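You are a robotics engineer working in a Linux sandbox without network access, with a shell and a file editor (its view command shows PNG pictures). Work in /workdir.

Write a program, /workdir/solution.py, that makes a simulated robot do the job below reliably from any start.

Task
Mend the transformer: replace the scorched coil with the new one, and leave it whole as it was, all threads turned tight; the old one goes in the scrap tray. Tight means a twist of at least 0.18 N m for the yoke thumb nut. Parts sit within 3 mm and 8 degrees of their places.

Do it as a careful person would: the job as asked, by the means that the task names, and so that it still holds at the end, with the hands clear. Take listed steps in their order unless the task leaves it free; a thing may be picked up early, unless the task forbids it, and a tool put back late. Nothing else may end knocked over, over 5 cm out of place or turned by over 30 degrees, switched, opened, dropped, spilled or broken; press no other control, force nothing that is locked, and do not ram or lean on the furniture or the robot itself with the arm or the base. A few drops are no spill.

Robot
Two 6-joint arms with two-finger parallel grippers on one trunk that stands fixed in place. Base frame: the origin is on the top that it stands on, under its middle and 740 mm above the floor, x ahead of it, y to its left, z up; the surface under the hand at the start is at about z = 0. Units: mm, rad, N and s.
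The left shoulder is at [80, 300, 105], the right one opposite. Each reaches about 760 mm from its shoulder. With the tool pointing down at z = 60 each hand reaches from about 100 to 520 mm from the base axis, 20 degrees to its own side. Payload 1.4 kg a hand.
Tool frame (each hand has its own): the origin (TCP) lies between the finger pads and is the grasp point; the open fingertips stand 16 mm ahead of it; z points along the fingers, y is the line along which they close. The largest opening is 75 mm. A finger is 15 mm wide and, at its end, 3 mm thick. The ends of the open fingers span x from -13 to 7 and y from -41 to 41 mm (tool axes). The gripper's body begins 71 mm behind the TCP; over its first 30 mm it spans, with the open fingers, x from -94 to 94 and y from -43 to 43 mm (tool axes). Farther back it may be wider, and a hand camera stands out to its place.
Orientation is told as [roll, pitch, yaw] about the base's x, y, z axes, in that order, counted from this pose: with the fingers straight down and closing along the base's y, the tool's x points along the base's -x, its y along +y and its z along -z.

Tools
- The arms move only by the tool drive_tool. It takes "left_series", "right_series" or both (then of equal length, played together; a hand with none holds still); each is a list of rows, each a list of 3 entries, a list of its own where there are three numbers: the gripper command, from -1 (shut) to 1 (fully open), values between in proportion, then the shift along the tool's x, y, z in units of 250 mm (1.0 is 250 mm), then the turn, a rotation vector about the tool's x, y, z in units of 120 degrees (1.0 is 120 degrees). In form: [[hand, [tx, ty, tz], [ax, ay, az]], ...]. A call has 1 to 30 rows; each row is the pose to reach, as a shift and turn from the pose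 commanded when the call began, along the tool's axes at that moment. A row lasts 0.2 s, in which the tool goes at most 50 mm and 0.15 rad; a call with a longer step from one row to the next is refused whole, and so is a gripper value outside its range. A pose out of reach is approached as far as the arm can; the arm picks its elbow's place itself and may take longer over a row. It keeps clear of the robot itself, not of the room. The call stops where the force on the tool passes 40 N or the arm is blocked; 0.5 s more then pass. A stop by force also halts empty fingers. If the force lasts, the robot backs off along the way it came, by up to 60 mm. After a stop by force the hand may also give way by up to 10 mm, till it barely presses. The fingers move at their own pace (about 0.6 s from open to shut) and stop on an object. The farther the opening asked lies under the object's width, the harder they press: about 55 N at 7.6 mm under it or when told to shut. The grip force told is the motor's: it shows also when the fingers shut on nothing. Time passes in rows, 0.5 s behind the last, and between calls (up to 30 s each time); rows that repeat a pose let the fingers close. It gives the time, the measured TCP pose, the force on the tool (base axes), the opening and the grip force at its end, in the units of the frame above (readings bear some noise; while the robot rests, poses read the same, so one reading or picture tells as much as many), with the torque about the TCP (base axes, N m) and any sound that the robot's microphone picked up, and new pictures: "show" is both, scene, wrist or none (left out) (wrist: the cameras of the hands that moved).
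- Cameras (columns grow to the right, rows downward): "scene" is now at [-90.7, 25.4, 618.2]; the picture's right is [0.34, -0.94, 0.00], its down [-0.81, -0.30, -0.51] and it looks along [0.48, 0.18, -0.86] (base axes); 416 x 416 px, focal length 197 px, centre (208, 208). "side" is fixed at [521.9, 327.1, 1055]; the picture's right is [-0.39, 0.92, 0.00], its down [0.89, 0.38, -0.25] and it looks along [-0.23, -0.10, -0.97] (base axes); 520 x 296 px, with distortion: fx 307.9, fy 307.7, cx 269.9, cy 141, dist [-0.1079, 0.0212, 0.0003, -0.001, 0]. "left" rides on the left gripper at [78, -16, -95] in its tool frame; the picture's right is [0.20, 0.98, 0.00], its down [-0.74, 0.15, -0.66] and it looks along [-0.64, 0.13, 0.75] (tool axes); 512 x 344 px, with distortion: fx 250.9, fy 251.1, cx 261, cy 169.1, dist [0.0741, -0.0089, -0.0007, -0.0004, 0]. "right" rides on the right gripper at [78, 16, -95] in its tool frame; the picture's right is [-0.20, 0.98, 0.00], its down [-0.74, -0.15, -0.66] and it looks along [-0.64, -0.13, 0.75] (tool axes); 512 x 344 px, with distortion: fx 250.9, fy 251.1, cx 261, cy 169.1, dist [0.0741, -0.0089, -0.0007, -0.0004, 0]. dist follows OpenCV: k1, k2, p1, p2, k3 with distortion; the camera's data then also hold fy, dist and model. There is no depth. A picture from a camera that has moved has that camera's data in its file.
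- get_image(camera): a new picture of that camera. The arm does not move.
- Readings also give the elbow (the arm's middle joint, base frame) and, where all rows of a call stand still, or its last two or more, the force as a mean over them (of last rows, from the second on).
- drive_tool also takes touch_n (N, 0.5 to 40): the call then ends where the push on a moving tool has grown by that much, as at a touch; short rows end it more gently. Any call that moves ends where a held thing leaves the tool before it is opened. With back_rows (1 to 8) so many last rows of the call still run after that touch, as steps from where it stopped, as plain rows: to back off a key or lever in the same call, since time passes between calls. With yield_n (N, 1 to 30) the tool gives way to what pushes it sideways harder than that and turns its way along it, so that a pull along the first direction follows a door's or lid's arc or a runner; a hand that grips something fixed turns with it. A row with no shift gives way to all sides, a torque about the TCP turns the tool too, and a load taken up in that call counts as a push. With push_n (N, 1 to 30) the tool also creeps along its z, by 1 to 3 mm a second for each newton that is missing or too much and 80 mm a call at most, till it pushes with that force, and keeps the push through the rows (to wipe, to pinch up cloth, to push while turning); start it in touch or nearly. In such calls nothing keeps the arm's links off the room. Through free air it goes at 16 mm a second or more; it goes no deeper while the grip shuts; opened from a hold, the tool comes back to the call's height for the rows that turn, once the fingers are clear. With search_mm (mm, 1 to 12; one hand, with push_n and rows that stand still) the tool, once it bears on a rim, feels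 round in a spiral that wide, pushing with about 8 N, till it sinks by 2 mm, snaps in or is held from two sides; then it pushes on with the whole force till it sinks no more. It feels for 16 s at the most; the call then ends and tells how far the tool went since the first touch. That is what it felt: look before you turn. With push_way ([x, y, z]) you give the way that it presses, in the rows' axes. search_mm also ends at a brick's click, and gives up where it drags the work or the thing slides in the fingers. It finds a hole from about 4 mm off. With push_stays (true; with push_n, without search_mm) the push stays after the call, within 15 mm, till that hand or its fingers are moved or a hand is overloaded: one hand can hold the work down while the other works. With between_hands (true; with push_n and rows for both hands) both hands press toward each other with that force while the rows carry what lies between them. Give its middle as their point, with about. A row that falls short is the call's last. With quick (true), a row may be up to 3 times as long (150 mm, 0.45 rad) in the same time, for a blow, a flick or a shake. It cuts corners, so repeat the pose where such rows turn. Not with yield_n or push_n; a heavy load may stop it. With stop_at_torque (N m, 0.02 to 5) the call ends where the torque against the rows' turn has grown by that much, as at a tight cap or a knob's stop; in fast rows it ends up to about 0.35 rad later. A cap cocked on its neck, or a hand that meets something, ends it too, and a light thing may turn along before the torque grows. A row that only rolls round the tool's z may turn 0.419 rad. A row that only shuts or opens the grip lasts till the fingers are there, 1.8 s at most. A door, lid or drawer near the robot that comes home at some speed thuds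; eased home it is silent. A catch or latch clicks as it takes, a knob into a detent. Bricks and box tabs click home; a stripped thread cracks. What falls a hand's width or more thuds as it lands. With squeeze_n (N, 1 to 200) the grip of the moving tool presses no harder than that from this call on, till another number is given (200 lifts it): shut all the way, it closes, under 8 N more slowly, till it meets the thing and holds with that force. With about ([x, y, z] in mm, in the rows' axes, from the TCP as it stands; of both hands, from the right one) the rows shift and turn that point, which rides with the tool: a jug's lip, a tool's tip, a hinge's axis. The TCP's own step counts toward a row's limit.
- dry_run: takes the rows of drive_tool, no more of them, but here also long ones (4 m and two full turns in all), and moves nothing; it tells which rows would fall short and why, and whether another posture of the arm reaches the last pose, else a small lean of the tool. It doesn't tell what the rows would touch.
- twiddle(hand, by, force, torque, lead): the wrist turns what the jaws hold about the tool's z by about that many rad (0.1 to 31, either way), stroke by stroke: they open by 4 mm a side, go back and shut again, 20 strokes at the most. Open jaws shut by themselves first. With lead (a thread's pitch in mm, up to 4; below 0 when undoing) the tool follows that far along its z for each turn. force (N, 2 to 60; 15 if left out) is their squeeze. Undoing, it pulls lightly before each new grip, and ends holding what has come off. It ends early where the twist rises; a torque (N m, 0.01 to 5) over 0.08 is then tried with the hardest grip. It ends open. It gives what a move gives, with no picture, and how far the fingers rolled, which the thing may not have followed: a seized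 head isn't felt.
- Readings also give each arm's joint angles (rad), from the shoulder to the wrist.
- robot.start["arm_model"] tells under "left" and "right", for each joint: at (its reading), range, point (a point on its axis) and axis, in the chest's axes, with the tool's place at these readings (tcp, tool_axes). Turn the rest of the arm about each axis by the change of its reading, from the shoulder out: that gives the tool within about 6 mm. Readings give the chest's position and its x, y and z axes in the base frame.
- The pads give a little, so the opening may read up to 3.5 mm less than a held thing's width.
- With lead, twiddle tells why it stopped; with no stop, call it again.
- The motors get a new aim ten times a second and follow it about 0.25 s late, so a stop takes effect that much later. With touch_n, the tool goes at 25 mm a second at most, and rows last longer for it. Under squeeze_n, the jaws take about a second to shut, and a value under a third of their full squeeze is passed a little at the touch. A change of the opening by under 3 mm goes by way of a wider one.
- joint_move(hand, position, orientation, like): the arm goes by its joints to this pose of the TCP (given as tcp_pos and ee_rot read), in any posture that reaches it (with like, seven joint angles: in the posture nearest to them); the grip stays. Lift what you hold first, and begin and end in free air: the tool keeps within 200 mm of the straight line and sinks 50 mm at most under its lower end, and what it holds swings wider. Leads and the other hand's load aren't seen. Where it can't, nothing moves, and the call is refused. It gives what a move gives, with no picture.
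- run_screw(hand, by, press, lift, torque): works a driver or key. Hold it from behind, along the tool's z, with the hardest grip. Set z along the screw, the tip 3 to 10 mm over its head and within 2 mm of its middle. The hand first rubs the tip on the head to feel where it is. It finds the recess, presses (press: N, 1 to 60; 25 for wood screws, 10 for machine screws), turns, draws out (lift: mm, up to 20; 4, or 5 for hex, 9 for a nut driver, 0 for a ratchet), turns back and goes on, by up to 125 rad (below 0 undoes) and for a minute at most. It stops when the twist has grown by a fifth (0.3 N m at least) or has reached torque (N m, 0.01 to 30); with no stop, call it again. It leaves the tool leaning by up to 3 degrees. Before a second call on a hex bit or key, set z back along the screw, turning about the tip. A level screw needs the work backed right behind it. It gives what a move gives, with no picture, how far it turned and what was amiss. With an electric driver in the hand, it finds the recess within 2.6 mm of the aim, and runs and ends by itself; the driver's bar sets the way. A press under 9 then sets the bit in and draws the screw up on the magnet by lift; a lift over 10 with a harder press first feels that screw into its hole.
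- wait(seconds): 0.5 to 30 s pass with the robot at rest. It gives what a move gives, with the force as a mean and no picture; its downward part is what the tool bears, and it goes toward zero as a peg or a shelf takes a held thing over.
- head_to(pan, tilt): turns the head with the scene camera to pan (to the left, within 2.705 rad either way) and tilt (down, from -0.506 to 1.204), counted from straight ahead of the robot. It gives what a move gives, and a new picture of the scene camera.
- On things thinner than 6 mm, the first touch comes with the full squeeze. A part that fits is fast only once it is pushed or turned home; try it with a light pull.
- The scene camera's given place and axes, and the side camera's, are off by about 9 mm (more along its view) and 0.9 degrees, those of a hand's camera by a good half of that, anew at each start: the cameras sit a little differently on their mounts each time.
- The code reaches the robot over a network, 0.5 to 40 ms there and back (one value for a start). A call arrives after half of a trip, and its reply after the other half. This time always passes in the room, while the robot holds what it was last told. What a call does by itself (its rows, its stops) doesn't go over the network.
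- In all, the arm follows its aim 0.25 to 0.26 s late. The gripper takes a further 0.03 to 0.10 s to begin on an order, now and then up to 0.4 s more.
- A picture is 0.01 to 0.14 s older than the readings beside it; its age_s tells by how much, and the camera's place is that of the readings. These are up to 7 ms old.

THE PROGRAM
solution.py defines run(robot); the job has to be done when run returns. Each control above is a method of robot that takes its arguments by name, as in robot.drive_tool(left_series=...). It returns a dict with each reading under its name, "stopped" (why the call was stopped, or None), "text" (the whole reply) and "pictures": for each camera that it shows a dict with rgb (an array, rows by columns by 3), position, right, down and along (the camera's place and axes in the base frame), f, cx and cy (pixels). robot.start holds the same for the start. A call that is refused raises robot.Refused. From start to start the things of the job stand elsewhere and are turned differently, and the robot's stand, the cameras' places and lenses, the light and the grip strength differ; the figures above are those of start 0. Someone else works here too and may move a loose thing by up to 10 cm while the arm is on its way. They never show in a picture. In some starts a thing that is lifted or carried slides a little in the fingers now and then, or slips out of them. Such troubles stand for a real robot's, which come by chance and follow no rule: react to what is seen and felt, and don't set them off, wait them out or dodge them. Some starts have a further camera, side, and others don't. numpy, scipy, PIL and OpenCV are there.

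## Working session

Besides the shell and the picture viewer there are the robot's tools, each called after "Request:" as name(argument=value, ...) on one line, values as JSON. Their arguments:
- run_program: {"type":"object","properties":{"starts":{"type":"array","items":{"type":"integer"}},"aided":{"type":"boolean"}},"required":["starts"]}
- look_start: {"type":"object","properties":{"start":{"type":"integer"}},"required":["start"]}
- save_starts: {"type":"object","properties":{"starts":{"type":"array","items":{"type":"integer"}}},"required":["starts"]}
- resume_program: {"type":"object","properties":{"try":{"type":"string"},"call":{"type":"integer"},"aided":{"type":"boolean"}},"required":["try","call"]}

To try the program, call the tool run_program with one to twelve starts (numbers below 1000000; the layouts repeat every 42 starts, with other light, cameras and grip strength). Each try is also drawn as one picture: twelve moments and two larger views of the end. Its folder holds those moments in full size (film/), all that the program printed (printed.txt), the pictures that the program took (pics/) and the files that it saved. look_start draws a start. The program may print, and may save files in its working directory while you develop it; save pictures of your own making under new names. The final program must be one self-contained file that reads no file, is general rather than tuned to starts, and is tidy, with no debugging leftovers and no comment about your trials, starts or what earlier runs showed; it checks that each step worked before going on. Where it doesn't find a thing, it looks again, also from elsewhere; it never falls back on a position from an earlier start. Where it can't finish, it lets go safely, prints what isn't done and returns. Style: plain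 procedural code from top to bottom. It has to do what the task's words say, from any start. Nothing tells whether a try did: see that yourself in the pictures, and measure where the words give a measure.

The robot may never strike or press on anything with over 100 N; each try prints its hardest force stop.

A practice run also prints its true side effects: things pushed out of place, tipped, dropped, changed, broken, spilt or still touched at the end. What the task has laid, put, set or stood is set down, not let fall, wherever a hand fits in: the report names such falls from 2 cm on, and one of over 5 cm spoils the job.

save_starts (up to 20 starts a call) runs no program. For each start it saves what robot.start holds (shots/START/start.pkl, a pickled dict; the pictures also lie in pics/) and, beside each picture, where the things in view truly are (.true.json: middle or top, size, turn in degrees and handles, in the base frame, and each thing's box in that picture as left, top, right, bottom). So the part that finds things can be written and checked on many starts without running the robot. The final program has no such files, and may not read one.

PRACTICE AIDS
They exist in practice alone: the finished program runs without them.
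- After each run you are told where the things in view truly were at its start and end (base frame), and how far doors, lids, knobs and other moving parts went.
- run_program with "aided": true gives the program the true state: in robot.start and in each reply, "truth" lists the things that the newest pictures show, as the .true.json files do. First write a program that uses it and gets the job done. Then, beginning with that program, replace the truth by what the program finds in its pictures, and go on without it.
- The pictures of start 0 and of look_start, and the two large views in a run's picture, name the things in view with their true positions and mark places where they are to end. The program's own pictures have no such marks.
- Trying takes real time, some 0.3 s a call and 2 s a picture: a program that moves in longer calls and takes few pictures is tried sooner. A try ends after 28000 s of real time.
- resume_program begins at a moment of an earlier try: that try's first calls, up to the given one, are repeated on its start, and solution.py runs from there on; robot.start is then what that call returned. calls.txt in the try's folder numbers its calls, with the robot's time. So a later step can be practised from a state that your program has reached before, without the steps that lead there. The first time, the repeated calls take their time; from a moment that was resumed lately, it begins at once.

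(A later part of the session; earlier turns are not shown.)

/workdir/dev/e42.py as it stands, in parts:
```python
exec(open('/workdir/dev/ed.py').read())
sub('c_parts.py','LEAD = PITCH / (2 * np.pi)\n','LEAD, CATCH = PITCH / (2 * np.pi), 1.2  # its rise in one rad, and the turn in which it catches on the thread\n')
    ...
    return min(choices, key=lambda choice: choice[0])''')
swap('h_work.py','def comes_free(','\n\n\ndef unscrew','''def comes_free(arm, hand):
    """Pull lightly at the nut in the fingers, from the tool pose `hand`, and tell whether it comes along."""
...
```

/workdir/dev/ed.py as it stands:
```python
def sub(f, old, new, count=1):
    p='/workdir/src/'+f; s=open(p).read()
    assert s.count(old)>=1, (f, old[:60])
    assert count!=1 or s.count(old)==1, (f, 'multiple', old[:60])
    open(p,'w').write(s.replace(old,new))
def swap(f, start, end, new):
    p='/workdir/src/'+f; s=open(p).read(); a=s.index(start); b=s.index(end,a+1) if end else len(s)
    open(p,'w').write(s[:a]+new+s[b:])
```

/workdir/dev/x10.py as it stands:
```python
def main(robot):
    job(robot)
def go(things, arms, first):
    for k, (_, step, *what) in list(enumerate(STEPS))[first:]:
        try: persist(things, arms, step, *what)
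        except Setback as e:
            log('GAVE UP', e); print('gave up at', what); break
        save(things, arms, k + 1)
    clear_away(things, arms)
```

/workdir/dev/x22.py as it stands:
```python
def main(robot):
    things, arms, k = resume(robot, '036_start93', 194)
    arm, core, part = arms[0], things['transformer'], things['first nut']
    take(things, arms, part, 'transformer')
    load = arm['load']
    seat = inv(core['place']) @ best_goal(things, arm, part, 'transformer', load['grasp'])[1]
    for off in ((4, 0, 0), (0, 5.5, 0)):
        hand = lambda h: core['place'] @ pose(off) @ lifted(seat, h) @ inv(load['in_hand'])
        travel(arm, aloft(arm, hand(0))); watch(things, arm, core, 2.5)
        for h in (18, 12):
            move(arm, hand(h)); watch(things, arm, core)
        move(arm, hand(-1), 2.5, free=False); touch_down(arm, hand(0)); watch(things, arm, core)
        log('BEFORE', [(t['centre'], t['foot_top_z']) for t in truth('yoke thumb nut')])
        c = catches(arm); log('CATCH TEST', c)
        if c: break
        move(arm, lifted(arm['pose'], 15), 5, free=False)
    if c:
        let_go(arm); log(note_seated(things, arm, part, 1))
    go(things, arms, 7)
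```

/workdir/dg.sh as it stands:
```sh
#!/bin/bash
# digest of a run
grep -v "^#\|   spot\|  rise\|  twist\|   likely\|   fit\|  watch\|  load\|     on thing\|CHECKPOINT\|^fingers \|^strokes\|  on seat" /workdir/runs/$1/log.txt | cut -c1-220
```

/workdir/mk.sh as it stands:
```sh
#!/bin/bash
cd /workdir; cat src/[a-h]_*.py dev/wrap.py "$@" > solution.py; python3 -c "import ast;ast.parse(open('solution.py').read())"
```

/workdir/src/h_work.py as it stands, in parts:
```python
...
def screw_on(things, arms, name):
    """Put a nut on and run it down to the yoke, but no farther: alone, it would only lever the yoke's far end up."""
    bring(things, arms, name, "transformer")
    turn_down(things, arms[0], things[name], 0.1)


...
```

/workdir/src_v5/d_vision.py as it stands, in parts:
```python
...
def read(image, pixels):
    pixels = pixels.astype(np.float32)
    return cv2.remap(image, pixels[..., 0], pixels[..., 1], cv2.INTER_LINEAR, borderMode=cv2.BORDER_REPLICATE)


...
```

Request:
resume_program(try="036_start93", call=194, aided=true)

```text
start 93: the program ran to its end; ended at 452 s after 25 calls; force stops 0; side effects: none; picture: runs/040_start93/film.png
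truly, at the start (base frame, mm): transformer core middle [302.0, 92.0, 57.0], turned -159.0 degrees; red transformer coil middle [339.0, 106.0, 55.0], turned -159.0 degrees; new coil middle [132.0, -49.0, 22.0], turned -148.0 degrees; core yoke middle [302.0, 92.0, 91.0], turned -159.0 degrees; yoke thumb nut middle [384.0, 123.0, 111.0], turned -159.0 degrees; yoke thumb nut middle [220.0, 61.0, 111.0], turned -159.0 degrees; scorched coil middle [266.0, 78.0, 55.0], turned -159.0 degrees; scrap tray top [432.0, 283.0, 4.0], turned -128.0 degrees; scrap tray middle [432.0, 283.0, 20.0], turned -128.0 degrees; marker pen middle [191.0, -417.0, 9.0], turned -155.0 degrees; leaflet middle [529.0, -47.0, 133.0], turned -139.0 degrees
truly, at the end (base frame, mm): transformer core middle [302.0, 92.0, 57.0], turned -159.0 degrees; red transformer coil middle [339.0, 106.0, 55.0], turned -159.0 degrees; new coil middle [266.0, 78.0, 55.0], turned 110.0 degrees; core yoke middle [303.0, 92.0, 91.0], turned -160.0 degrees; yoke thumb nut middle [263.0, 371.0, 8.0], turned -51.0 degrees; yoke thumb nut middle [220.0, 61.0, 117.0], turned -160.0 degrees; scorched coil middle [424.0, 283.0, 26.0], turned -159.0 degrees; scrap tray top [432.0, 283.0, 4.0], turned -128.0 degrees; marker pen middle [191.0, -417.0, 9.0], turned -155.0 degrees; leaflet middle [529.0, -47.0, 133.0], turned -139.0 degrees; scrap tray middle [432.0, 283.0, 20.0], turned -128.0 degrees
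Traceback (most recent call last):
  File "solution.py", line 2019, in run
    try: main(Spy(robot))
         ~~~~^^^^^^^^^^^^
  File "solution.py", line 2059, in main
    go(things, arms, 7)
    ^^
NameError: name 'go' is not defined
```

```bash
cd /workdir; ./dg.sh 040_start93; grep "rise\|on seat" runs/040_start93/log.txt | tr '\n' ' '
```

```text
grasp first nut transformer 0.1 yaw 1.05 tilt 0.0
BEFORE [([263.0, 371.0, 8.0], [0.0, 16.0]), ([216.0, 60.0, 122.0], [114.0, 130.0])]
  caught? [[0.0, 16.0], [109.0, 125.0]]
  pull 0.4
CATCH TEST True
True
Traceback (most recent call last):
  File "solution.py", line 2019, in run
    try: main(Spy(robot))
         ~~~~^^^^^^^^^^^^
  File "solution.py", line 2059, in main
    go(things, arms, 7)
    ^^
NameError: name 'go' is not defined

  on seat first nut 0.97 [-0.3 0.8 4.8 | -0.2 -0.2 -0.0] 
```

```bash
cd /workdir && sed -i 's/for off in ((4, 0, 0), (0, 5.5, 0)):/for off in ((0, 6.5, 0), (-5, 3, 0)):/' dev/x22.py && ./mk.sh dev/x10.py dev/x22.py
```

```text
(no output)
```

Request:
resume_program(try="036_start93", call=194, aided=true)

```text
start 93: the program ran to its end; ended at 794 s after 198 calls; force stops 0; side effects: none; picture: runs/041_start93/film.png
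truly, at the start (base frame, mm): transformer core middle [302.0, 92.0, 57.0], turned -159.0 degrees; red transformer coil middle [339.0, 106.0, 55.0], turned -159.0 degrees; new coil middle [132.0, -49.0, 22.0], turned -148.0 degrees; core yoke middle [302.0, 92.0, 91.0], turned -159.0 degrees; yoke thumb nut middle [384.0, 123.0, 111.0], turned -159.0 degrees; yoke thumb nut middle [220.0, 61.0, 111.0], turned -159.0 degrees; scorched coil middle [266.0, 78.0, 55.0], turned -159.0 degrees; scrap tray top [432.0, 283.0, 4.0], turned -128.0 degrees; scrap tray middle [432.0, 283.0, 20.0], turned -128.0 degrees; marker pen middle [191.0, -417.0, 9.0], turned -155.0 degrees; leaflet middle [529.0, -47.0, 133.0], turned -139.0 degrees
truly, at the end (base frame, mm): transformer core middle [302.0, 92.0, 57.0], turned -159.0 degrees; red transformer coil middle [339.0, 106.0, 55.0], turned -159.0 degrees; new coil middle [266.0, 78.0, 55.0], turned 110.0 degrees; core yoke middle [303.0, 92.0, 91.0], turned -160.0 degrees; yoke thumb nut middle [384.0, 123.0, 111.0], turned -10.0 degrees; yoke thumb nut middle [220.0, 61.0, 111.0], turned -126.0 degrees; scorched coil middle [424.0, 283.0, 26.0], turned -159.0 degrees; scrap tray top [432.0, 283.0, 4.0], turned -128.0 degrees; marker pen middle [191.0, -417.0, 9.0], turned -155.0 degrees; scrap tray middle [432.0, 283.0, 20.0], turned -128.0 degrees; leaflet middle [529.0, -47.0, 133.0], turned -139.0 degrees
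```

```bash
cd /workdir; ./dg.sh 041_start93; grep "rise\|on seat" runs/041_start93/log.txt | tr '\n' ' '; uptime
```

```text
grasp first nut transformer 0.1 yaw 1.05 tilt 0.0
BEFORE [([263.0, 371.0, 8.0], [0.0, 16.0]), ([222.0, 56.0, 122.0], [114.0, 130.0])]
  caught? [[0.0, 16.0], [114.0, 130.0]]
  pull 9.0
CATCH TEST False
BEFORE [([263.0, 371.0, 8.0], [0.0, 16.0]), ([225.0, 60.0, 122.0], [114.0, 130.0])]
  caught? [[0.0, 16.0], [114.0, 131.0]]
  pull 6.7
CATCH TEST False
STEP screw_on ('first nut',)
  caught? [[0.0, 16.0], [109.0, 125.0]]
  pull 0.4
STEP screw_on ('second nut',)
grasp second nut transformer 0.97 yaw 2.09 tilt 0.0
  caught? [[109.0, 125.0], [103.0, 119.0]]
  pull 0.6
STEP tighten ('second nut',)
TIGHT 0.515
STEP tighten ('first nut',)
TIGHT 0.53
  on seat first nut 1.0 [-0.4 0.7 4.5 | -0.2 -0.2 -0.1]   rise 5.41   rise 4.82   rise 4.23   rise 3.64   on seat first nut 1.0 [0.1 0.4 3.3 | 0.0 -0.0 -0.0]   rise 3.06   rise 2.47   rise 1.88   rise 1.29   on seat first nut 0.97 [0.2 0.5 0.9 | -0.0 -0.0 -0.0]   rise 0.7   rise 0.11   on seat second nut 0.88 [-0.4 -0.5 4.7 | 0.1 -0.0 0.0]   rise 5.41   rise 4.82   rise 4.23   rise 3.64   on seat second nut 1.0 [0.1 0.2 3.3 | 0.0 -0.1 -0.0]   rise 3.06   rise 2.47   rise 1.88   rise 1.29   on seat second nut 1.0 [0.2 -0.1 1.1 | 0.0 0.0 -0.0]   rise 0.7   rise 0.12   on seat second nut 0.92 [0.0 0.0 -0.0 | 0.1 -0.0 0.0]   rise 0.11   on seat second nut 0.94 [0.0 -0.1 0.1 | -0.1 -0.0 -0.0]   rise 0.11   on seat first nut 0.97 [-0.1 -0.1 -0.2 | -0.0 0.0 -0.0]  03:10:03 up 14:44,  0 users,  load average: 0.05, 0.03, 0.06
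```

```bash
cd /workdir && python3 - <<'E'
exec(open('/workdir/dev/ed.py').read())
sub('h_work.py','things[name], 0.1)','things[name], 0.4)')
E
./mk.sh dev/x10.py
```

```text
(no output)
```

Request:
run_program(starts=[172,174,183,199,197,206], aided=true)

```text
start 172: the program ran to its end; ended at 809 s after 416 calls; force stops 0; side effects: none; picture: runs/042_start172/film.png
truly, at the start (base frame, mm): transformer core middle [225.0, 2.0, 57.0], turned -96.0 degrees; red transformer coil middle [229.0, 41.0, 55.0], turned -96.0 degrees; new coil middle [376.0, 179.0, 22.0], turned -164.0 degrees; core yoke middle [225.0, 2.0, 91.0], turned -96.0 degrees; yoke thumb nut middle [234.0, 90.0, 111.0], turned -96.0 degrees; yoke thumb nut middle [217.0, -85.0, 111.0], turned -96.0 degrees; scorched coil middle [222.0, -36.0, 55.0], turned -96.0 degrees; scrap tray top [432.0, 400.0, 4.0], turned -120.0 degrees; scrap tray middle [432.0, 400.0, 20.0], turned -120.0 degrees; marker pen middle [191.0, -417.0, 9.0], turned -155.0 degrees; leaflet middle [541.0, -47.0, 133.0], turned -140.0 degrees
truly, at the end (base frame, mm): transformer core middle [225.0, 2.0, 57.0], turned -96.0 degrees; red transformer coil middle [229.0, 41.0, 55.0], turned -96.0 degrees; new coil middle [221.0, -37.0, 55.0], turned 84.0 degrees; core yoke middle [226.0, 2.0, 91.0], turned -96.0 degrees; yoke thumb nut middle [234.0, 90.0, 111.0], turned -19.0 degrees; yoke thumb nut middle [217.0, -85.0, 111.0], turned -60.0 degrees; scorched coil middle [422.0, 394.0, 26.0], turned 60.0 degrees; scrap tray top [432.0, 400.0, 4.0], turned -120.0 degrees; marker pen middle [191.0, -417.0, 9.0], turned -155.0 degrees; scrap tray middle [432.0, 400.0, 20.0], turned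 -120.0 degrees; leaflet middle [541.0, -47.0, 133.0], turned -140.0 degrees
The transformer is mended.

start 174: the program ran to its end; ended at 1026 s after 490 calls; force stops 0; side effects: none; picture: runs/042_start174/film.png
truly, at the start (base frame, mm): transformer core middle [313.0, 200.0, 57.0], turned 150.0 degrees; red transformer coil middle [347.0, 181.0, 55.0], turned 150.0 degrees; new coil middle [257.0, -179.0, 22.0], turned 49.0 degrees; core yoke middle [313.0, 200.0, 91.0], turned 150.0 degrees; yoke thumb nut middle [389.0, 156.0, 111.0], turned 150.0 degrees; yoke thumb nut middle [237.0, 244.0, 111.0], turned 150.0 degrees; scorched coil middle [279.0, 220.0, 55.0], turned 150.0 degrees; scrap tray top [471.0, 318.0, 4.0], turned -137.0 degrees; scrap tray middle [471.0, 318.0, 20.0], turned -137.0 degrees; leaflet middle [488.0, -23.0, 133.0], turned -135.0 degrees; marker pen middle [191.0, -417.0, 9.0], turned -155.0 degrees
truly, at the end (base frame, mm): transformer core middle [313.0, 200.0, 57.0], turned 150.0 degrees; red transformer coil middle [347.0, 181.0, 55.0], turned 150.0 degrees; new coil middle [280.0, 220.0, 55.0], turned 60.0 degrees; core yoke middle [313.0, 200.0, 91.0], turned 150.0 degrees; yoke thumb nut middle [389.0, 156.0, 111.0], turned -108.0 degrees; yoke thumb nut middle [237.0, 245.0, 111.0], turned -20.0 degrees; scorched coil middle [462.0, 320.0, 26.0], turned 133.0 degrees; scrap tray top [471.0, 318.0, 4.0], turned -137.0 degrees; marker pen middle [191.0, -417.0, 9.0], turned -155.0 degrees; scrap tray middle [471.0, 318.0, 20.0], turned -137.0 degrees; leaflet middle [475.0, -19.0, 133.0], turned -139.0 degrees
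Setback: the first nut isn't where it was.
The transformer is mended.

start 183: the program ran to its end; ended at 814 s after 379 calls; force stops 0; side effects: none; picture: runs/042_start183/film.png
truly, at the start (base frame, mm): transformer core middle [368.0, 131.0, 57.0], turned -92.0 degrees; red transformer coil middle [369.0, 170.0, 55.0], turned -92.0 degrees; new coil middle [226.0, 111.0, 22.0], turned -31.0 degrees; core yoke middle [368.0, 131.0, 91.0], turned -92.0 degrees; yoke thumb nut middle [370.0, 219.0, 111.0], turned -92.0 degrees; yoke thumb nut middle [366.0, 43.0, 111.0], turned -92.0 degrees; scorched coil middle [367.0, 92.0, 55.0], turned -92.0 degrees; scrap tray top [414.0, 381.0, 4.0], turned -109.0 degrees; scrap tray middle [414.0, 381.0, 20.0], turned -109.0 degrees; marker pen middle [580.0, -410.0, 9.0], turned -110.0 degrees; leaflet middle [548.0, 8.0, 133.0], turned -90.0 degrees
truly, at the end (base frame, mm): transformer core middle [368.0, 131.0, 57.0], turned -92.0 degrees; red transformer coil middle [369.0, 170.0, 55.0], turned -92.0 degrees; new coil middle [367.0, 91.0, 55.0], turned -91.0 degrees; core yoke middle [367.0, 130.0, 91.0], turned -92.0 degrees; yoke thumb nut middle [370.0, 219.0, 111.0], turned 8.0 degrees; yoke thumb nut middle [366.0, 43.0, 111.0], turned -120.0 degrees; scorched coil middle [405.0, 379.0, 26.0], turned 71.0 degrees; scrap tray top [414.0, 381.0, 4.0], turned -109.0 degrees; marker pen middle [580.0, -410.0, 9.0], turned -110.0 degrees; scrap tray middle [414.0, 381.0, 20.0], turned -109.0 degrees; leaflet middle [548.0, 8.0, 133.0], turned -90.0 degrees
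The transformer is mended.

start 199: the program ran to its end; ended at 804 s after 390 calls; force stops 0; side effects: none; picture: runs/042_start199/film.png
truly, at the start (base frame, mm): transformer core middle [340.0, 188.0, 57.0], turned -78.0 degrees; red transformer coil middle [332.0, 227.0, 55.0], turned -78.0 degrees; new coil middle [248.0, 68.0, 22.0], turned -112.0 degrees; core yoke middle [340.0, 188.0, 91.0], turned -78.0 degrees; yoke thumb nut middle [322.0, 274.0, 111.0], turned -78.0 degrees; yoke thumb nut middle [358.0, 102.0, 111.0], turned -78.0 degrees; scorched coil middle [348.0, 151.0, 55.0], turned -78.0 degrees; scrap tray top [591.0, 225.0, 4.0], turned -141.0 degrees; scrap tray middle [591.0, 225.0, 20.0], turned -141.0 degrees; marker pen middle [191.0, -417.0, 9.0], turned -155.0 degrees; leaflet middle [405.0, -94.0, 138.0], turned -109.0 degrees
truly, at the end (base frame, mm): transformer core middle [340.0, 188.0, 57.0], turned -78.0 degrees; red transformer coil middle [332.0, 227.0, 55.0], turned -78.0 degrees; new coil middle [348.0, 150.0, 55.0], turned 102.0 degrees; core yoke middle [340.0, 188.0, 91.0], turned -78.0 degrees; yoke thumb nut middle [322.0, 274.0, 111.0], turned -15.0 degrees; yoke thumb nut middle [358.0, 102.0, 111.0], turned -6.0 degrees; scorched coil middle [581.0, 229.0, 26.0], turned -81.0 degrees; scrap tray top [591.0, 225.0, 4.0], turned -141.0 degrees; marker pen middle [191.0, -417.0, 9.0], turned -155.0 degrees; leaflet middle [405.0, -94.0, 138.0], turned -109.0 degrees; scrap tray middle [591.0, 225.0, 20.0], turned -141.0 degrees
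The transformer is mended.

start 197: the program ran to its end; ended at 814 s after 413 calls; force stops 0; side effects: none; picture: runs/042_start197/film.png
truly, at the start (base frame, mm): transformer core middle [268.0, 158.0, 57.0], turned -44.0 degrees; red transformer coil middle [240.0, 185.0, 55.0], turned -44.0 degrees; new coil middle [334.0, -170.0, 22.0], turned 16.0 degrees; core yoke middle [268.0, 158.0, 91.0], turned -44.0 degrees; yoke thumb nut middle [205.0, 219.0, 111.0], turned -44.0 degrees; yoke thumb nut middle [331.0, 96.0, 111.0], turned -44.0 degrees; scorched coil middle [296.0, 131.0, 55.0], turned -44.0 degrees; scrap tray top [310.0, 469.0, 4.0], turned -119.0 degrees; leaflet middle [560.0, 174.0, 133.0], turned -94.0 degrees; marker pen middle [580.0, -310.0, 9.0], turned -110.0 degrees; scrap tray middle [310.0, 469.0, 20.0], turned -119.0 degrees
truly, at the end (base frame, mm): transformer core middle [268.0, 158.0, 57.0], turned -44.0 degrees; red transformer coil middle [240.0, 185.0, 55.0], turned -44.0 degrees; new coil middle [295.0, 131.0, 55.0], turned 45.0 degrees; core yoke middle [268.0, 157.0, 91.0], turned -44.0 degrees; yoke thumb nut middle [205.0, 219.0, 111.0], turned 61.0 degrees; yoke thumb nut middle [331.0, 96.0, 111.0], turned -36.0 degrees; scorched coil middle [302.0, 461.0, 26.0], turned 60.0 degrees; scrap tray top [310.0, 469.0, 4.0], turned -119.0 degrees; scrap tray middle [310.0, 469.0, 20.0], turned -119.0 degrees; leaflet middle [560.0, 174.0, 133.0], turned -94.0 degrees; marker pen middle [580.0, -310.0, 9.0], turned -110.0 degrees
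The transformer is mended.

start 206: the program ran to its end; ended at 866 s after 417 calls; force stops 0; side effects: none; picture: runs/042_start206/film.png
truly, at the start (base frame, mm): transformer core middle [336.0, 173.0, 57.0], turned -150.0 degrees; red transformer coil middle [369.0, 192.0, 55.0], turned -150.0 degrees; new coil middle [222.0, -149.0, 22.0], turned -176.0 degrees; core yoke middle [336.0, 173.0, 91.0], turned -150.0 degrees; yoke thumb nut middle [412.0, 217.0, 111.0], turned -150.0 degrees; yoke thumb nut middle [259.0, 129.0, 111.0], turned -150.0 degrees; scorched coil middle [302.0, 154.0, 55.0], turned -150.0 degrees; scrap tray top [538.0, 374.0, 4.0], turned -108.0 degrees; scrap tray middle [538.0, 374.0, 20.0], turned -108.0 degrees; leaflet middle [502.0, -21.0, 133.0], turned -140.0 degrees; marker pen middle [191.0, -417.0, 9.0], turned -155.0 degrees
truly, at the end (base frame, mm): transformer core middle [336.0, 173.0, 57.0], turned -150.0 degrees; red transformer coil middle [369.0, 192.0, 55.0], turned -150.0 degrees; new coil middle [301.0, 153.0, 55.0], turned -61.0 degrees; core yoke middle [336.0, 173.0, 91.0], turned -151.0 degrees; yoke thumb nut middle [412.0, 217.0, 111.0], turned -50.0 degrees; yoke thumb nut middle [259.0, 129.0, 111.0], turned -163.0 degrees; scorched coil middle [529.0, 378.0, 26.0], turned 72.0 degrees; scrap tray top [538.0, 374.0, 4.0], turned -108.0 degrees; marker pen middle [191.0, -417.0, 9.0], turned -155.0 degrees; scrap tray middle [538.0, 374.0, 20.0], turned -108.0 degrees; leaflet middle [498.0, -19.0, 133.0], turned -141.0 degrees
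The transformer is mended.
```

```bash
cd /workdir; for d in runs/042_*; do echo == $d; ./dg.sh $(basename $d) | grep "TIGHT\|SETBACK\|FEEL\|pull\|rescue\|dry\|Trace" | cut -c1-120 | tr '\n' ';'; echo; done
```

```text
== runs/042_start172
  pull 13.2;  pull 8.3;  pull 0.5;NOT TIGHT 0.11;  pull 1.0;TIGHT 0.56;TIGHT 0.53;
== runs/042_start174
  pull 8.0;  pull 7.1;FEEL 0;FEEL 1;FEEL 0;FEEL 1;FEEL 2;SETBACK the first nut isn't where it was;  pull 7.0;FEEL 0;FEEL 0;FEEL 1;  pull 0.9;  pull 0.5;TIGHT 0.5349999999999999;TIGHT (not firm) 0.5;TIGHT 0.56;
== runs/042_start183
  pull 6.9;  pull 8.0;FEEL 0;  pull 0.4;  pull 0.8;TIGHT 0.51;TIGHT 0.525;
== runs/042_start197
  pull 8.6;  pull 7.7;  pull 0.4;  pull 0.9;TIGHT 0.53;TIGHT 0.515;
== runs/042_start199
  pull 7.8;  pull 6.2;   dry (231.4 386.0 21.2 | yaw 58.2 lean 5.7) every row is in reach;  pull 0.5;  pull 0.9;TIGHT 0.5549999999999999;TIGHT (not firm) 0.495;TIGHT 0.5800000000000001;
== runs/042_start206
  pull 6.8;  pull 8.4;FEEL 0;FEEL 1;FEEL 2;  pull 0.4;FEEL 0;  pull 0.6;TIGHT 0.515;TIGHT 0.52;
```

```bash
cd /workdir; ls; wc -l src/*; cat mk.sh; cat dg.sh
```

```text
dev
dg.sh
lg.sh
mk.sh
old
pics
runs
shots
solution.py
src
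src_v1
src_v2
src_v3
src_v4
src_v5
start0
   77 src/a_geom.py
   66 src/b_shapes.py
  181 src/c_parts.py
  218 src/d_vision.py
  338 src/e_arm.py
  445 src/f_look.py
  162 src/g_plan.py
  469 src/h_work.py
 1956 total
#!/bin/bash
cd /workdir; cat src/[a-h]_*.py dev/wrap.py "$@" > solution.py; python3 -c "import ast;ast.parse(open('solution.py').read())"
#!/bin/bash
# digest of a run
grep -v "^#\|   spot\|  rise\|  twist\|   likely\|   fit\|  watch\|  load\|     on thing\|CHECKPOINT\|^fingers \|^strokes\|  on seat" /workdir/runs/$1/log.txt | cut -c1-220
```

```bash
cd /workdir; cat src/a_geom* src/b_shapes* src/c_parts*
```

```text
from functools import lru_cache

import cv2
import numpy as np
from numpy.linalg import inv, norm
from scipy.linalg import block_diag
from scipy.spatial import ConvexHull
from scipy.spatial.transform import Rotation

UP = np.array([0.0, 0.0, 1.0])
DOWN_AXES = np.diag([-1.0, 1.0, -1.0])
RANDOM = np.random.default_rng(0)


class Setback(Exception):
    """A step didn't work."""


# ---------------------------------------------------------------- poses (4 x 4 matrices, mm)

def pose(place=(0, 0, 0), axes=np.eye(3)):
    m = np.eye(4)
    m[:3, :3], m[:3, 3] = axes, place
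    return m


def turn(vector):
    return cv2.Rodrigues(np.array(vector, float))[0]


def turn_of(axes):
    return Rotation.from_matrix(axes).as_rotvec()


def twist(six):
    return pose(six[:3], turn(six[3:]))


def twist_of(m):
    return np.r_[m[:3, 3], turn_of(m[:3, :3])]


def adjoint(m):
    """Changes twists from the axes of the pose `m` to the axes in which `m` is given."""
    return np.block([[m[:3, :3], np.cross(m[:3, 3], m[:3, :3].T).T], [np.zeros((3, 3)), m[:3, :3]]])


def flat(x, y, z=0.0, yaw=0.0):
    return pose((x, y, z), turn(UP * yaw))


def yaw_of(m):
    return np.arctan2(m[1, 0] - m[0, 1], m[0, 0] + m[1, 1])


def lean_of(m):
    return np.arccos(np.clip(m[2, 2], -1, 1))


def carry(m, points):
    return points @ m[:3, :3].T + m[:3, 3]


def lifted(place, height):
    return pose(UP * height) @ place


def apart(one, other):
    return norm(one[:2, 3] - other[:2, 3])


def heading(angle):
    return np.array([np.cos(angle), np.sin(angle), 0.0])


def wrap(angle, period=2 * np.pi):
    return (angle + period / 2) % period - period / 2


# ---------------------------------------------------------------- shapes, built from convex solids

# The paints that pictures are sorted into. METAL stands for iron or steel.
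BENCH, PLATE, BRASS, RED, BLUE, BROWN, COPPER, IRON, STEEL, FINGER, HOLE, OTHER, METAL = range(13)


def solid(corners, paint, step=2.5):
    """A convex solid: its face planes, and points along its edges with the two faces that meet there."""
    corners = np.array(corners, float)
    hull = ConvexHull(corners)
    edges = []
    for i, beside in enumerate(hull.neighbors):
        for k, j in enumerate(beside):
            one, other = hull.equations[i, :3], hull.equations[j, :3]
            a, b = corners[np.delete(hull.simplices[i], k)]
            if i < j and one @ other < 0.9999 and norm(b - a) > 0.3:
                count = max(1, round(norm(b - a) / step))
                edges += [np.r_[a + (b - a) * (n + 0.5) / count, (b - a) / norm(b - a), one, other]
                          for n in range(count)]
    return np.unique(hull.equations.round(5), axis=0), np.array(edges), paint


def box(x, y, half_x, half_y, low, high, paint, step=2.5):
    return solid([(x + i * half_x, y + j * half_y, z) for i in (-1, 1) for j in (-1, 1) for z in (low, high)],
                 paint, step)


def drum(x, y, rings, paint, sides):
    """A round solid, given by the radius and height of its rings."""
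    return solid([heading(2 * np.pi * k / sides) * radius / np.cos(np.pi / sides) ** (2 / 3) + (x, y, z)
                  for k in range(sides) for radius, z in rings], paint, 2.0)


def disc(x, y, radius, z, paint=HOLE):
    return drum(x, y, [(radius, z), (radius, z + 0.1)], paint, 12)


def moved(solids, m):
    axes = m[:3, :3]
    return [(np.c_[planes[:, :3] @ axes.T, planes[:, 3] - planes[:, :3] @ axes.T @ m[:3, 3]],
             np.c_[carry(m, edges[:, :3]), edges[:, 3:] @ np.kron(np.eye(3), axes.T)], paint)
            for planes, edges, paint in solids]


def shape(solids, dots=()):
    edges = np.vstack([s[1] for s in solids])
    return {"planes": np.vstack([s[0] for s in solids]),
            "first": np.cumsum([0] + [len(s[0]) for s in solids[:-1]]),
            "edges": edges, "dots": np.array(dots, float), "size": edges[:, :3].max(0),
            "owner": np.concatenate([np.full(len(s[1]), i) for i, s in enumerate(solids)]),
            "paints": np.array([s[2] for s in solids])}


def lowest(body, place):
    return carry(place, body["edges"][:, :3])[:, 2].min()


def clearance(bodies, points):
    """About how far each point is from the nearest of these shapes, given with their places."""
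    least = np.full(len(points), np.inf)
    for body, place in bodies:
        heights = body["planes"][:, :3] @ carry(inv(place), points).T + body["planes"][:, 3:]
        least = np.minimum(least, np.maximum.reduceat(heights, body["first"]).min(0))
    return least
# Each paint's brightness, redness and blueness relative to the bench: middle and spread.
PAINT_TONES = [((-0.05, 0.0, 0.0), (0.25, 0.035, 0.03)),
               ((-0.56, 0.14, 0.19), (0.27, 0.05, 0.06)),
               ((-0.45, 0.36, -0.6), (0.4, 0.1, 0.17)),
               ((-0.8, 1.15, 0.04), (0.35, 0.25, 0.1)),
               ((-0.65, -0.28, 0.72), (0.35, 0.2, 0.17)),
               ((-1.22, 0.31, 0.04), (0.35, 0.07, 0.06)),
               ((-0.85, 0.7, -0.4), (0.35, 0.17, 0.2)),
               ((-1.0, 0.13, 0.06), (0.3, 0.08, 0.05)),
               ((-0.12, 0.19, 0.09), (0.35, 0.045, 0.04)),
               ((-1.17, 0.13, 0.04), (0.25, 0.055, 0.04)),
               ((-1.85, 0.3, -0.1), (0.5, 0.2, 0.35)),
               ((-0.5, 0.3, 0.1), (0.9, 0.6, 0.6))]

# The transformer's own axes: x along its plate toward the scorched coil, z up from the bench.
STUD_X, STUD_TOP, LEG_X, LEG_TOP, COIL_SEAT, STRAP_TOP = 88.0, 114.0, 39.0, 79.0, 33.0, 103.0
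PLATE_TOP, COIL_HEIGHT, NUT_HEIGHT, YOKE_HEIGHT, TRAY_FLOOR = 8.3, 44.0, 16.0, 24.0, 4.0
PITCH, THREAD = 1.0, 6.0  # a nut's rise in one turn, and the rise at which it leaves the thread
LEAD, CATCH = PITCH / (2 * np.pi), 1.2  # its rise in one rad, and the turn in which it catches on the thread

# A finger from its tip back: z, its near and far x, its inner and outer y beyond half the opening.
FINGER_RINGS = [(13.8, 6.7, -3.8, -0.15, 2.45), (4, 7.4, -12.8, -0.2, 3.8), (-13.3, 7.3, -27.4, 0.4, 6.9),
                (-32, 8, -44, 1.5, 13.9), (-43, 8, -66, 1.5, 19.6), (-50.5, 8, -96, 1.5, 23.5),
                (-62, 8, -96, 2.5, 24.5)]


def coil_solids(paint, wire=OTHER, tape=OTHER):
    """A coil's flanges, winding and bore. Its wire and the tape round it show well only when it lies on its side."""
    def winding(low, high, paint):
        return solid([(i * a, j * b, z) for a, b in ((23, 17), (17, 23)) for i in (-1, 1) for j in (-1, 1)
                      for z in (low, high)], paint, 30 if paint == OTHER else 2.5)

    top = COIL_HEIGHT
    layers = [(2, top - 2, wire)] if wire == tape else [(2, 15.5, wire), (15.5, 28.5, tape), (28.5, top - 2, wire)]
    return [box(0, 0, 25, 25, 0, 2, paint), box(0, 0, 25, 25, top - 2, top, paint), *(winding(*one) for one in layers),
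            box(0, 0, 15.5, 15.5, top, top + 0.1, HOLE), box(0, 0, 15.5, 15.5, -0.1, 0, HOLE)]


def nut_solids():
    head = [(12.3, 4.5), (13, 5.2), (13, NUT_HEIGHT - 0.7), (12.3, NUT_HEIGHT)]
    return [drum(0, 0, head, BRASS, 24), drum(0, 0, [(7, 0), (7, 4.5)], BRASS, 12),
            disc(0, 0, 3.3, NUT_HEIGHT), disc(0, 0, 3.3, -0.1)]


def yoke_solids(rest):
    """The yoke's steel strap is bright only where it faces up; its upright faces mirror the bench."""
    low, top = YOKE_HEIGHT - 4, YOKE_HEIGHT
    strap = {"upright": [box(0, 0, 100, 11.9, top - 0.4, top, STEEL), box(0, 0, 100, 11.9, low, top - 0.4, OTHER, 30)],
             "on its side": [box(0, y, 100, 0.2, low, top, METAL) for y in (-11.7, 11.7)]
             + [box(0, 0, 100, 11.5, low, top, BENCH, 30)],
             "upside down": [box(0, 0, 100, 11.9, low, low + 0.4, METAL),
                             box(0, 0, 100, 11.9, low + 0.4, top, OTHER, 30)]}
    return strap[rest] + [box(0, 0, 53.2, 14, 0, low, IRON if rest == "upright" else METAL)]


def tray_solids():
    return ([box(0, 0, 73.5, 58.5, 0, TRAY_FLOOR, RED)] + [box(x, 0, 2, 58.5, 0, 39, RED) for x in (-71.5, 71.5)]
            + [box(0, y, 73.5, 2, 0, 39, RED) for y in (-56.5, 56.5)])


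def core_solids():
    solids = [box(0, 0, 109.3, 54.8, 0, PLATE_TOP, PLATE, 3.5), box(0, 0, 58, 25, PLATE_TOP, COIL_SEAT, OTHER, 30)]
    for side, paint in ((-1, RED), (1, BLUE)):
        solids += [disc(side * LEG_X, -40, 7, PLATE_TOP, paint),
                   drum(side * STUD_X, 0, [(3, PLATE_TOP), (3, STUD_TOP)], OTHER, 8),
                   box(side * LEG_X, 0, 13.8, 13.8, COIL_SEAT, LEG_TOP, IRON)]
    return solids + moved(coil_solids(RED), pose((-LEG_X, 0, COIL_SEAT)))


def finger_solids(gap, grow=0.0):
    """The fingers and their racks in the tool frame; grown, they serve as a mask."""
    solids = []
    for side in (-1, 1):
        rings = [[(x, side * (gap / 2 + y), z + grow) for x in (near + grow, far - grow)
                  for y in (inner - grow, outer + grow)] for z, near, far, inner, outer in FINGER_RINGS]
        solids += [solid(rings[k] + rings[k + 1], OTHER if grow or k > 2 else FINGER, 1.5) for k in range(6)]
    return solids + [box(-13, gap / 2 - 8, 17 + grow, 33 + grow, -75, -61 + grow, OTHER, 30),
                     box(-13, 0, 14, 50, -90, -68 + grow, OTHER, 30)]


@lru_cache
def fingers(gap, grow=0.0):
    return shape(finger_solids(gap, grow))


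@lru_cache
def gripper(gap):
    """The whole hand: the fingers, the body, the wrist, and the camera on its boom."""
    return shape(finger_solids(gap) + [box(-43, 0, 51, 43, -90, -62, OTHER), box(-44, 0, 30, 30, -190, -90, OTHER),
                                       box(25, 0, 45, 20, -115, -103, OTHER), box(81, 0, 17, 38, -122, -85, OTHER)])


# paints, mark, spot: the colours by which a thing is spotted, their middle and their rough radius; turns: in how
# many positions it looks the same; rests: the rolls about its x at which it may lie after a fall; sway: whether it
# is also sought at slants between those; width, grip: what the fingers span, and the height of the grasp point;
# middle: the height about which it is gripped when it lies askew; seat: its place on the transformer; entry: how
# far above that it meets the leg or the studs.
COIL = {"mark": (0, 0, 38), "spot": 18, "turns": 4, "rests": (0, np.pi / 2), "sway": 1, "width": 50, "grip": 36,
        "middle": 22, "seat": pose((LEG_X, 0, COIL_SEAT)), "entry": LEG_TOP - COIL_SEAT}
NUT = {"solids": nut_solids(), "paints": [BRASS], "mark": (0, 0, 13), "spot": 9, "turns": 12,
       "rests": (0, 0.7, np.pi / 2, 2.6, np.pi), "sway": 0, "width": 26, "grip": 20, "middle": 10,
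       "thread": THREAD, "entry": STUD_TOP - STRAP_TOP - THREAD}
YOKE = {"solids": yoke_solids("upright"), "dots": [(x, 0, YOKE_HEIGHT + 1) for x in (-30, 30)], "paints": [METAL],
        "toppled": [shape(yoke_solids(rest)) for rest in ("on its side", "upside down")], "mark": (0, 0, 20),
        "spot": 35, "turns": 2, "rests": (0, np.pi / 2, np.pi), "sway": 1, "width": 28, "grip": 21, "middle": 12,
        "seat": pose((0, 0, LEG_TOP)), "entry": STUD_TOP - STRAP_TOP + 4}
THINGS = {"transformer": {"solids": core_solids(), "paints": [RED], "mark": (-LEG_X, 0, 60), "spot": 18, "turns": 1},
          "tray": {"solids": tray_solids(), "paints": [RED], "mark": (0, 0, 20), "spot": 40, "turns": 2},
          "first nut": {**NUT, "seat": pose((STUD_X, 0, STRAP_TOP))},
          "second nut": {**NUT, "seat": pose((-STUD_X, 0, STRAP_TOP))},
          "yoke": YOKE,
          "old coil": {**COIL, "solids": coil_solids(BROWN), "paints": [BROWN],
                       "toppled": [shape(coil_solids(BROWN, BROWN, COPPER)), shape(coil_solids(BROWN))]},
          "new coil": {**COIL, "solids": coil_solids(BLUE), "paints": [BLUE],
                       "toppled": [shape(coil_solids(BLUE, COPPER, BLUE)), shape(coil_solids(BLUE))]}}


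def make_things():
    """The things of the job. A part has a "place" of its own, or a "rise" and a "play" on the transformer."""
    things = {name: {**thing, "name": name, "body": shape(thing["solids"], thing.get("dots", ())), "place": None,
                     "missing": False, "fallen": False, "tight": False, "rise": None, "play": np.eye(4)}
              for name, thing in THINGS.items()}
    for name in ("first nut", "second nut", "yoke", "old coil"):
        things[name]["rise"] = 0.0
    return things


def mounted(thing):
    return thing["rise"] is not None


def on_core(part):
    return part["seat"] @ lifted(part["play"], part["rise"])


def looks(thing, place):
    """A thing's shape as it looks at this pose."""
    rest = 0 if place is None else round(lean_of(place) / (np.pi / 2))
    return thing["toppled"][rest - 1] if rest and "toppled" in thing else thing["body"]


def body_of(things, thing, without=None):
    """A thing's shape; the transformer's includes the parts that are on it."""
    if thing["name"] != "transformer":
        return looks(thing, thing["place"])
    solids = thing["solids"] + [one for part in things.values() if mounted(part) and part is not without
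                                for one in moved(part["solids"], on_core(part))]
    return shape([one for one in solids if one[2] != HOLE])


def place_of(things, thing):
    return things["transformer"]["place"] @ on_core(thing) if mounted(thing) else thing["place"]


def surroundings(things, without=None):
    """The shapes and places of the things that are known to stand on the bench."""
    return [(body_of(things, thing, without), thing["place"]) for thing in things.values()
            if thing["place"] is not None and not thing["missing"] and thing is not without]


def rolled(part, roll):
    """Turns a part about the line along its x through its middle."""
    return pose(UP * part["middle"], turn((roll, 0, 0))) @ pose(-UP * part["middle"])


def lying(part, roll):
    """A part's pose when it lies on the bench at this roll, its middle over the origin."""
    return lifted(rolled(part, roll), -lowest(part["body"], rolled(part, roll)))


def turnings(place, count):
    return [place @ flat(0, 0, 0, 2 * np.pi * k / count) for k in range(count)]


def settled(thing, place):
    """A seen pose, levelled unless the thing lies askew; then the one that looks the same and has its x most level."""
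    if thing["turns"] == 4 and lean_of(place) > np.pi / 2:
        place = place @ rolled(thing, np.pi)
    if not thing["fallen"] or lean_of(place) * thing["body"]["size"][0] < 2.5:
        return flat(*place[:3, 3], yaw_of(place))
    return min(turnings(place, 180 if "thread" in thing else thing["turns"]), key=lambda turned: abs(turned[2, 0]))
```

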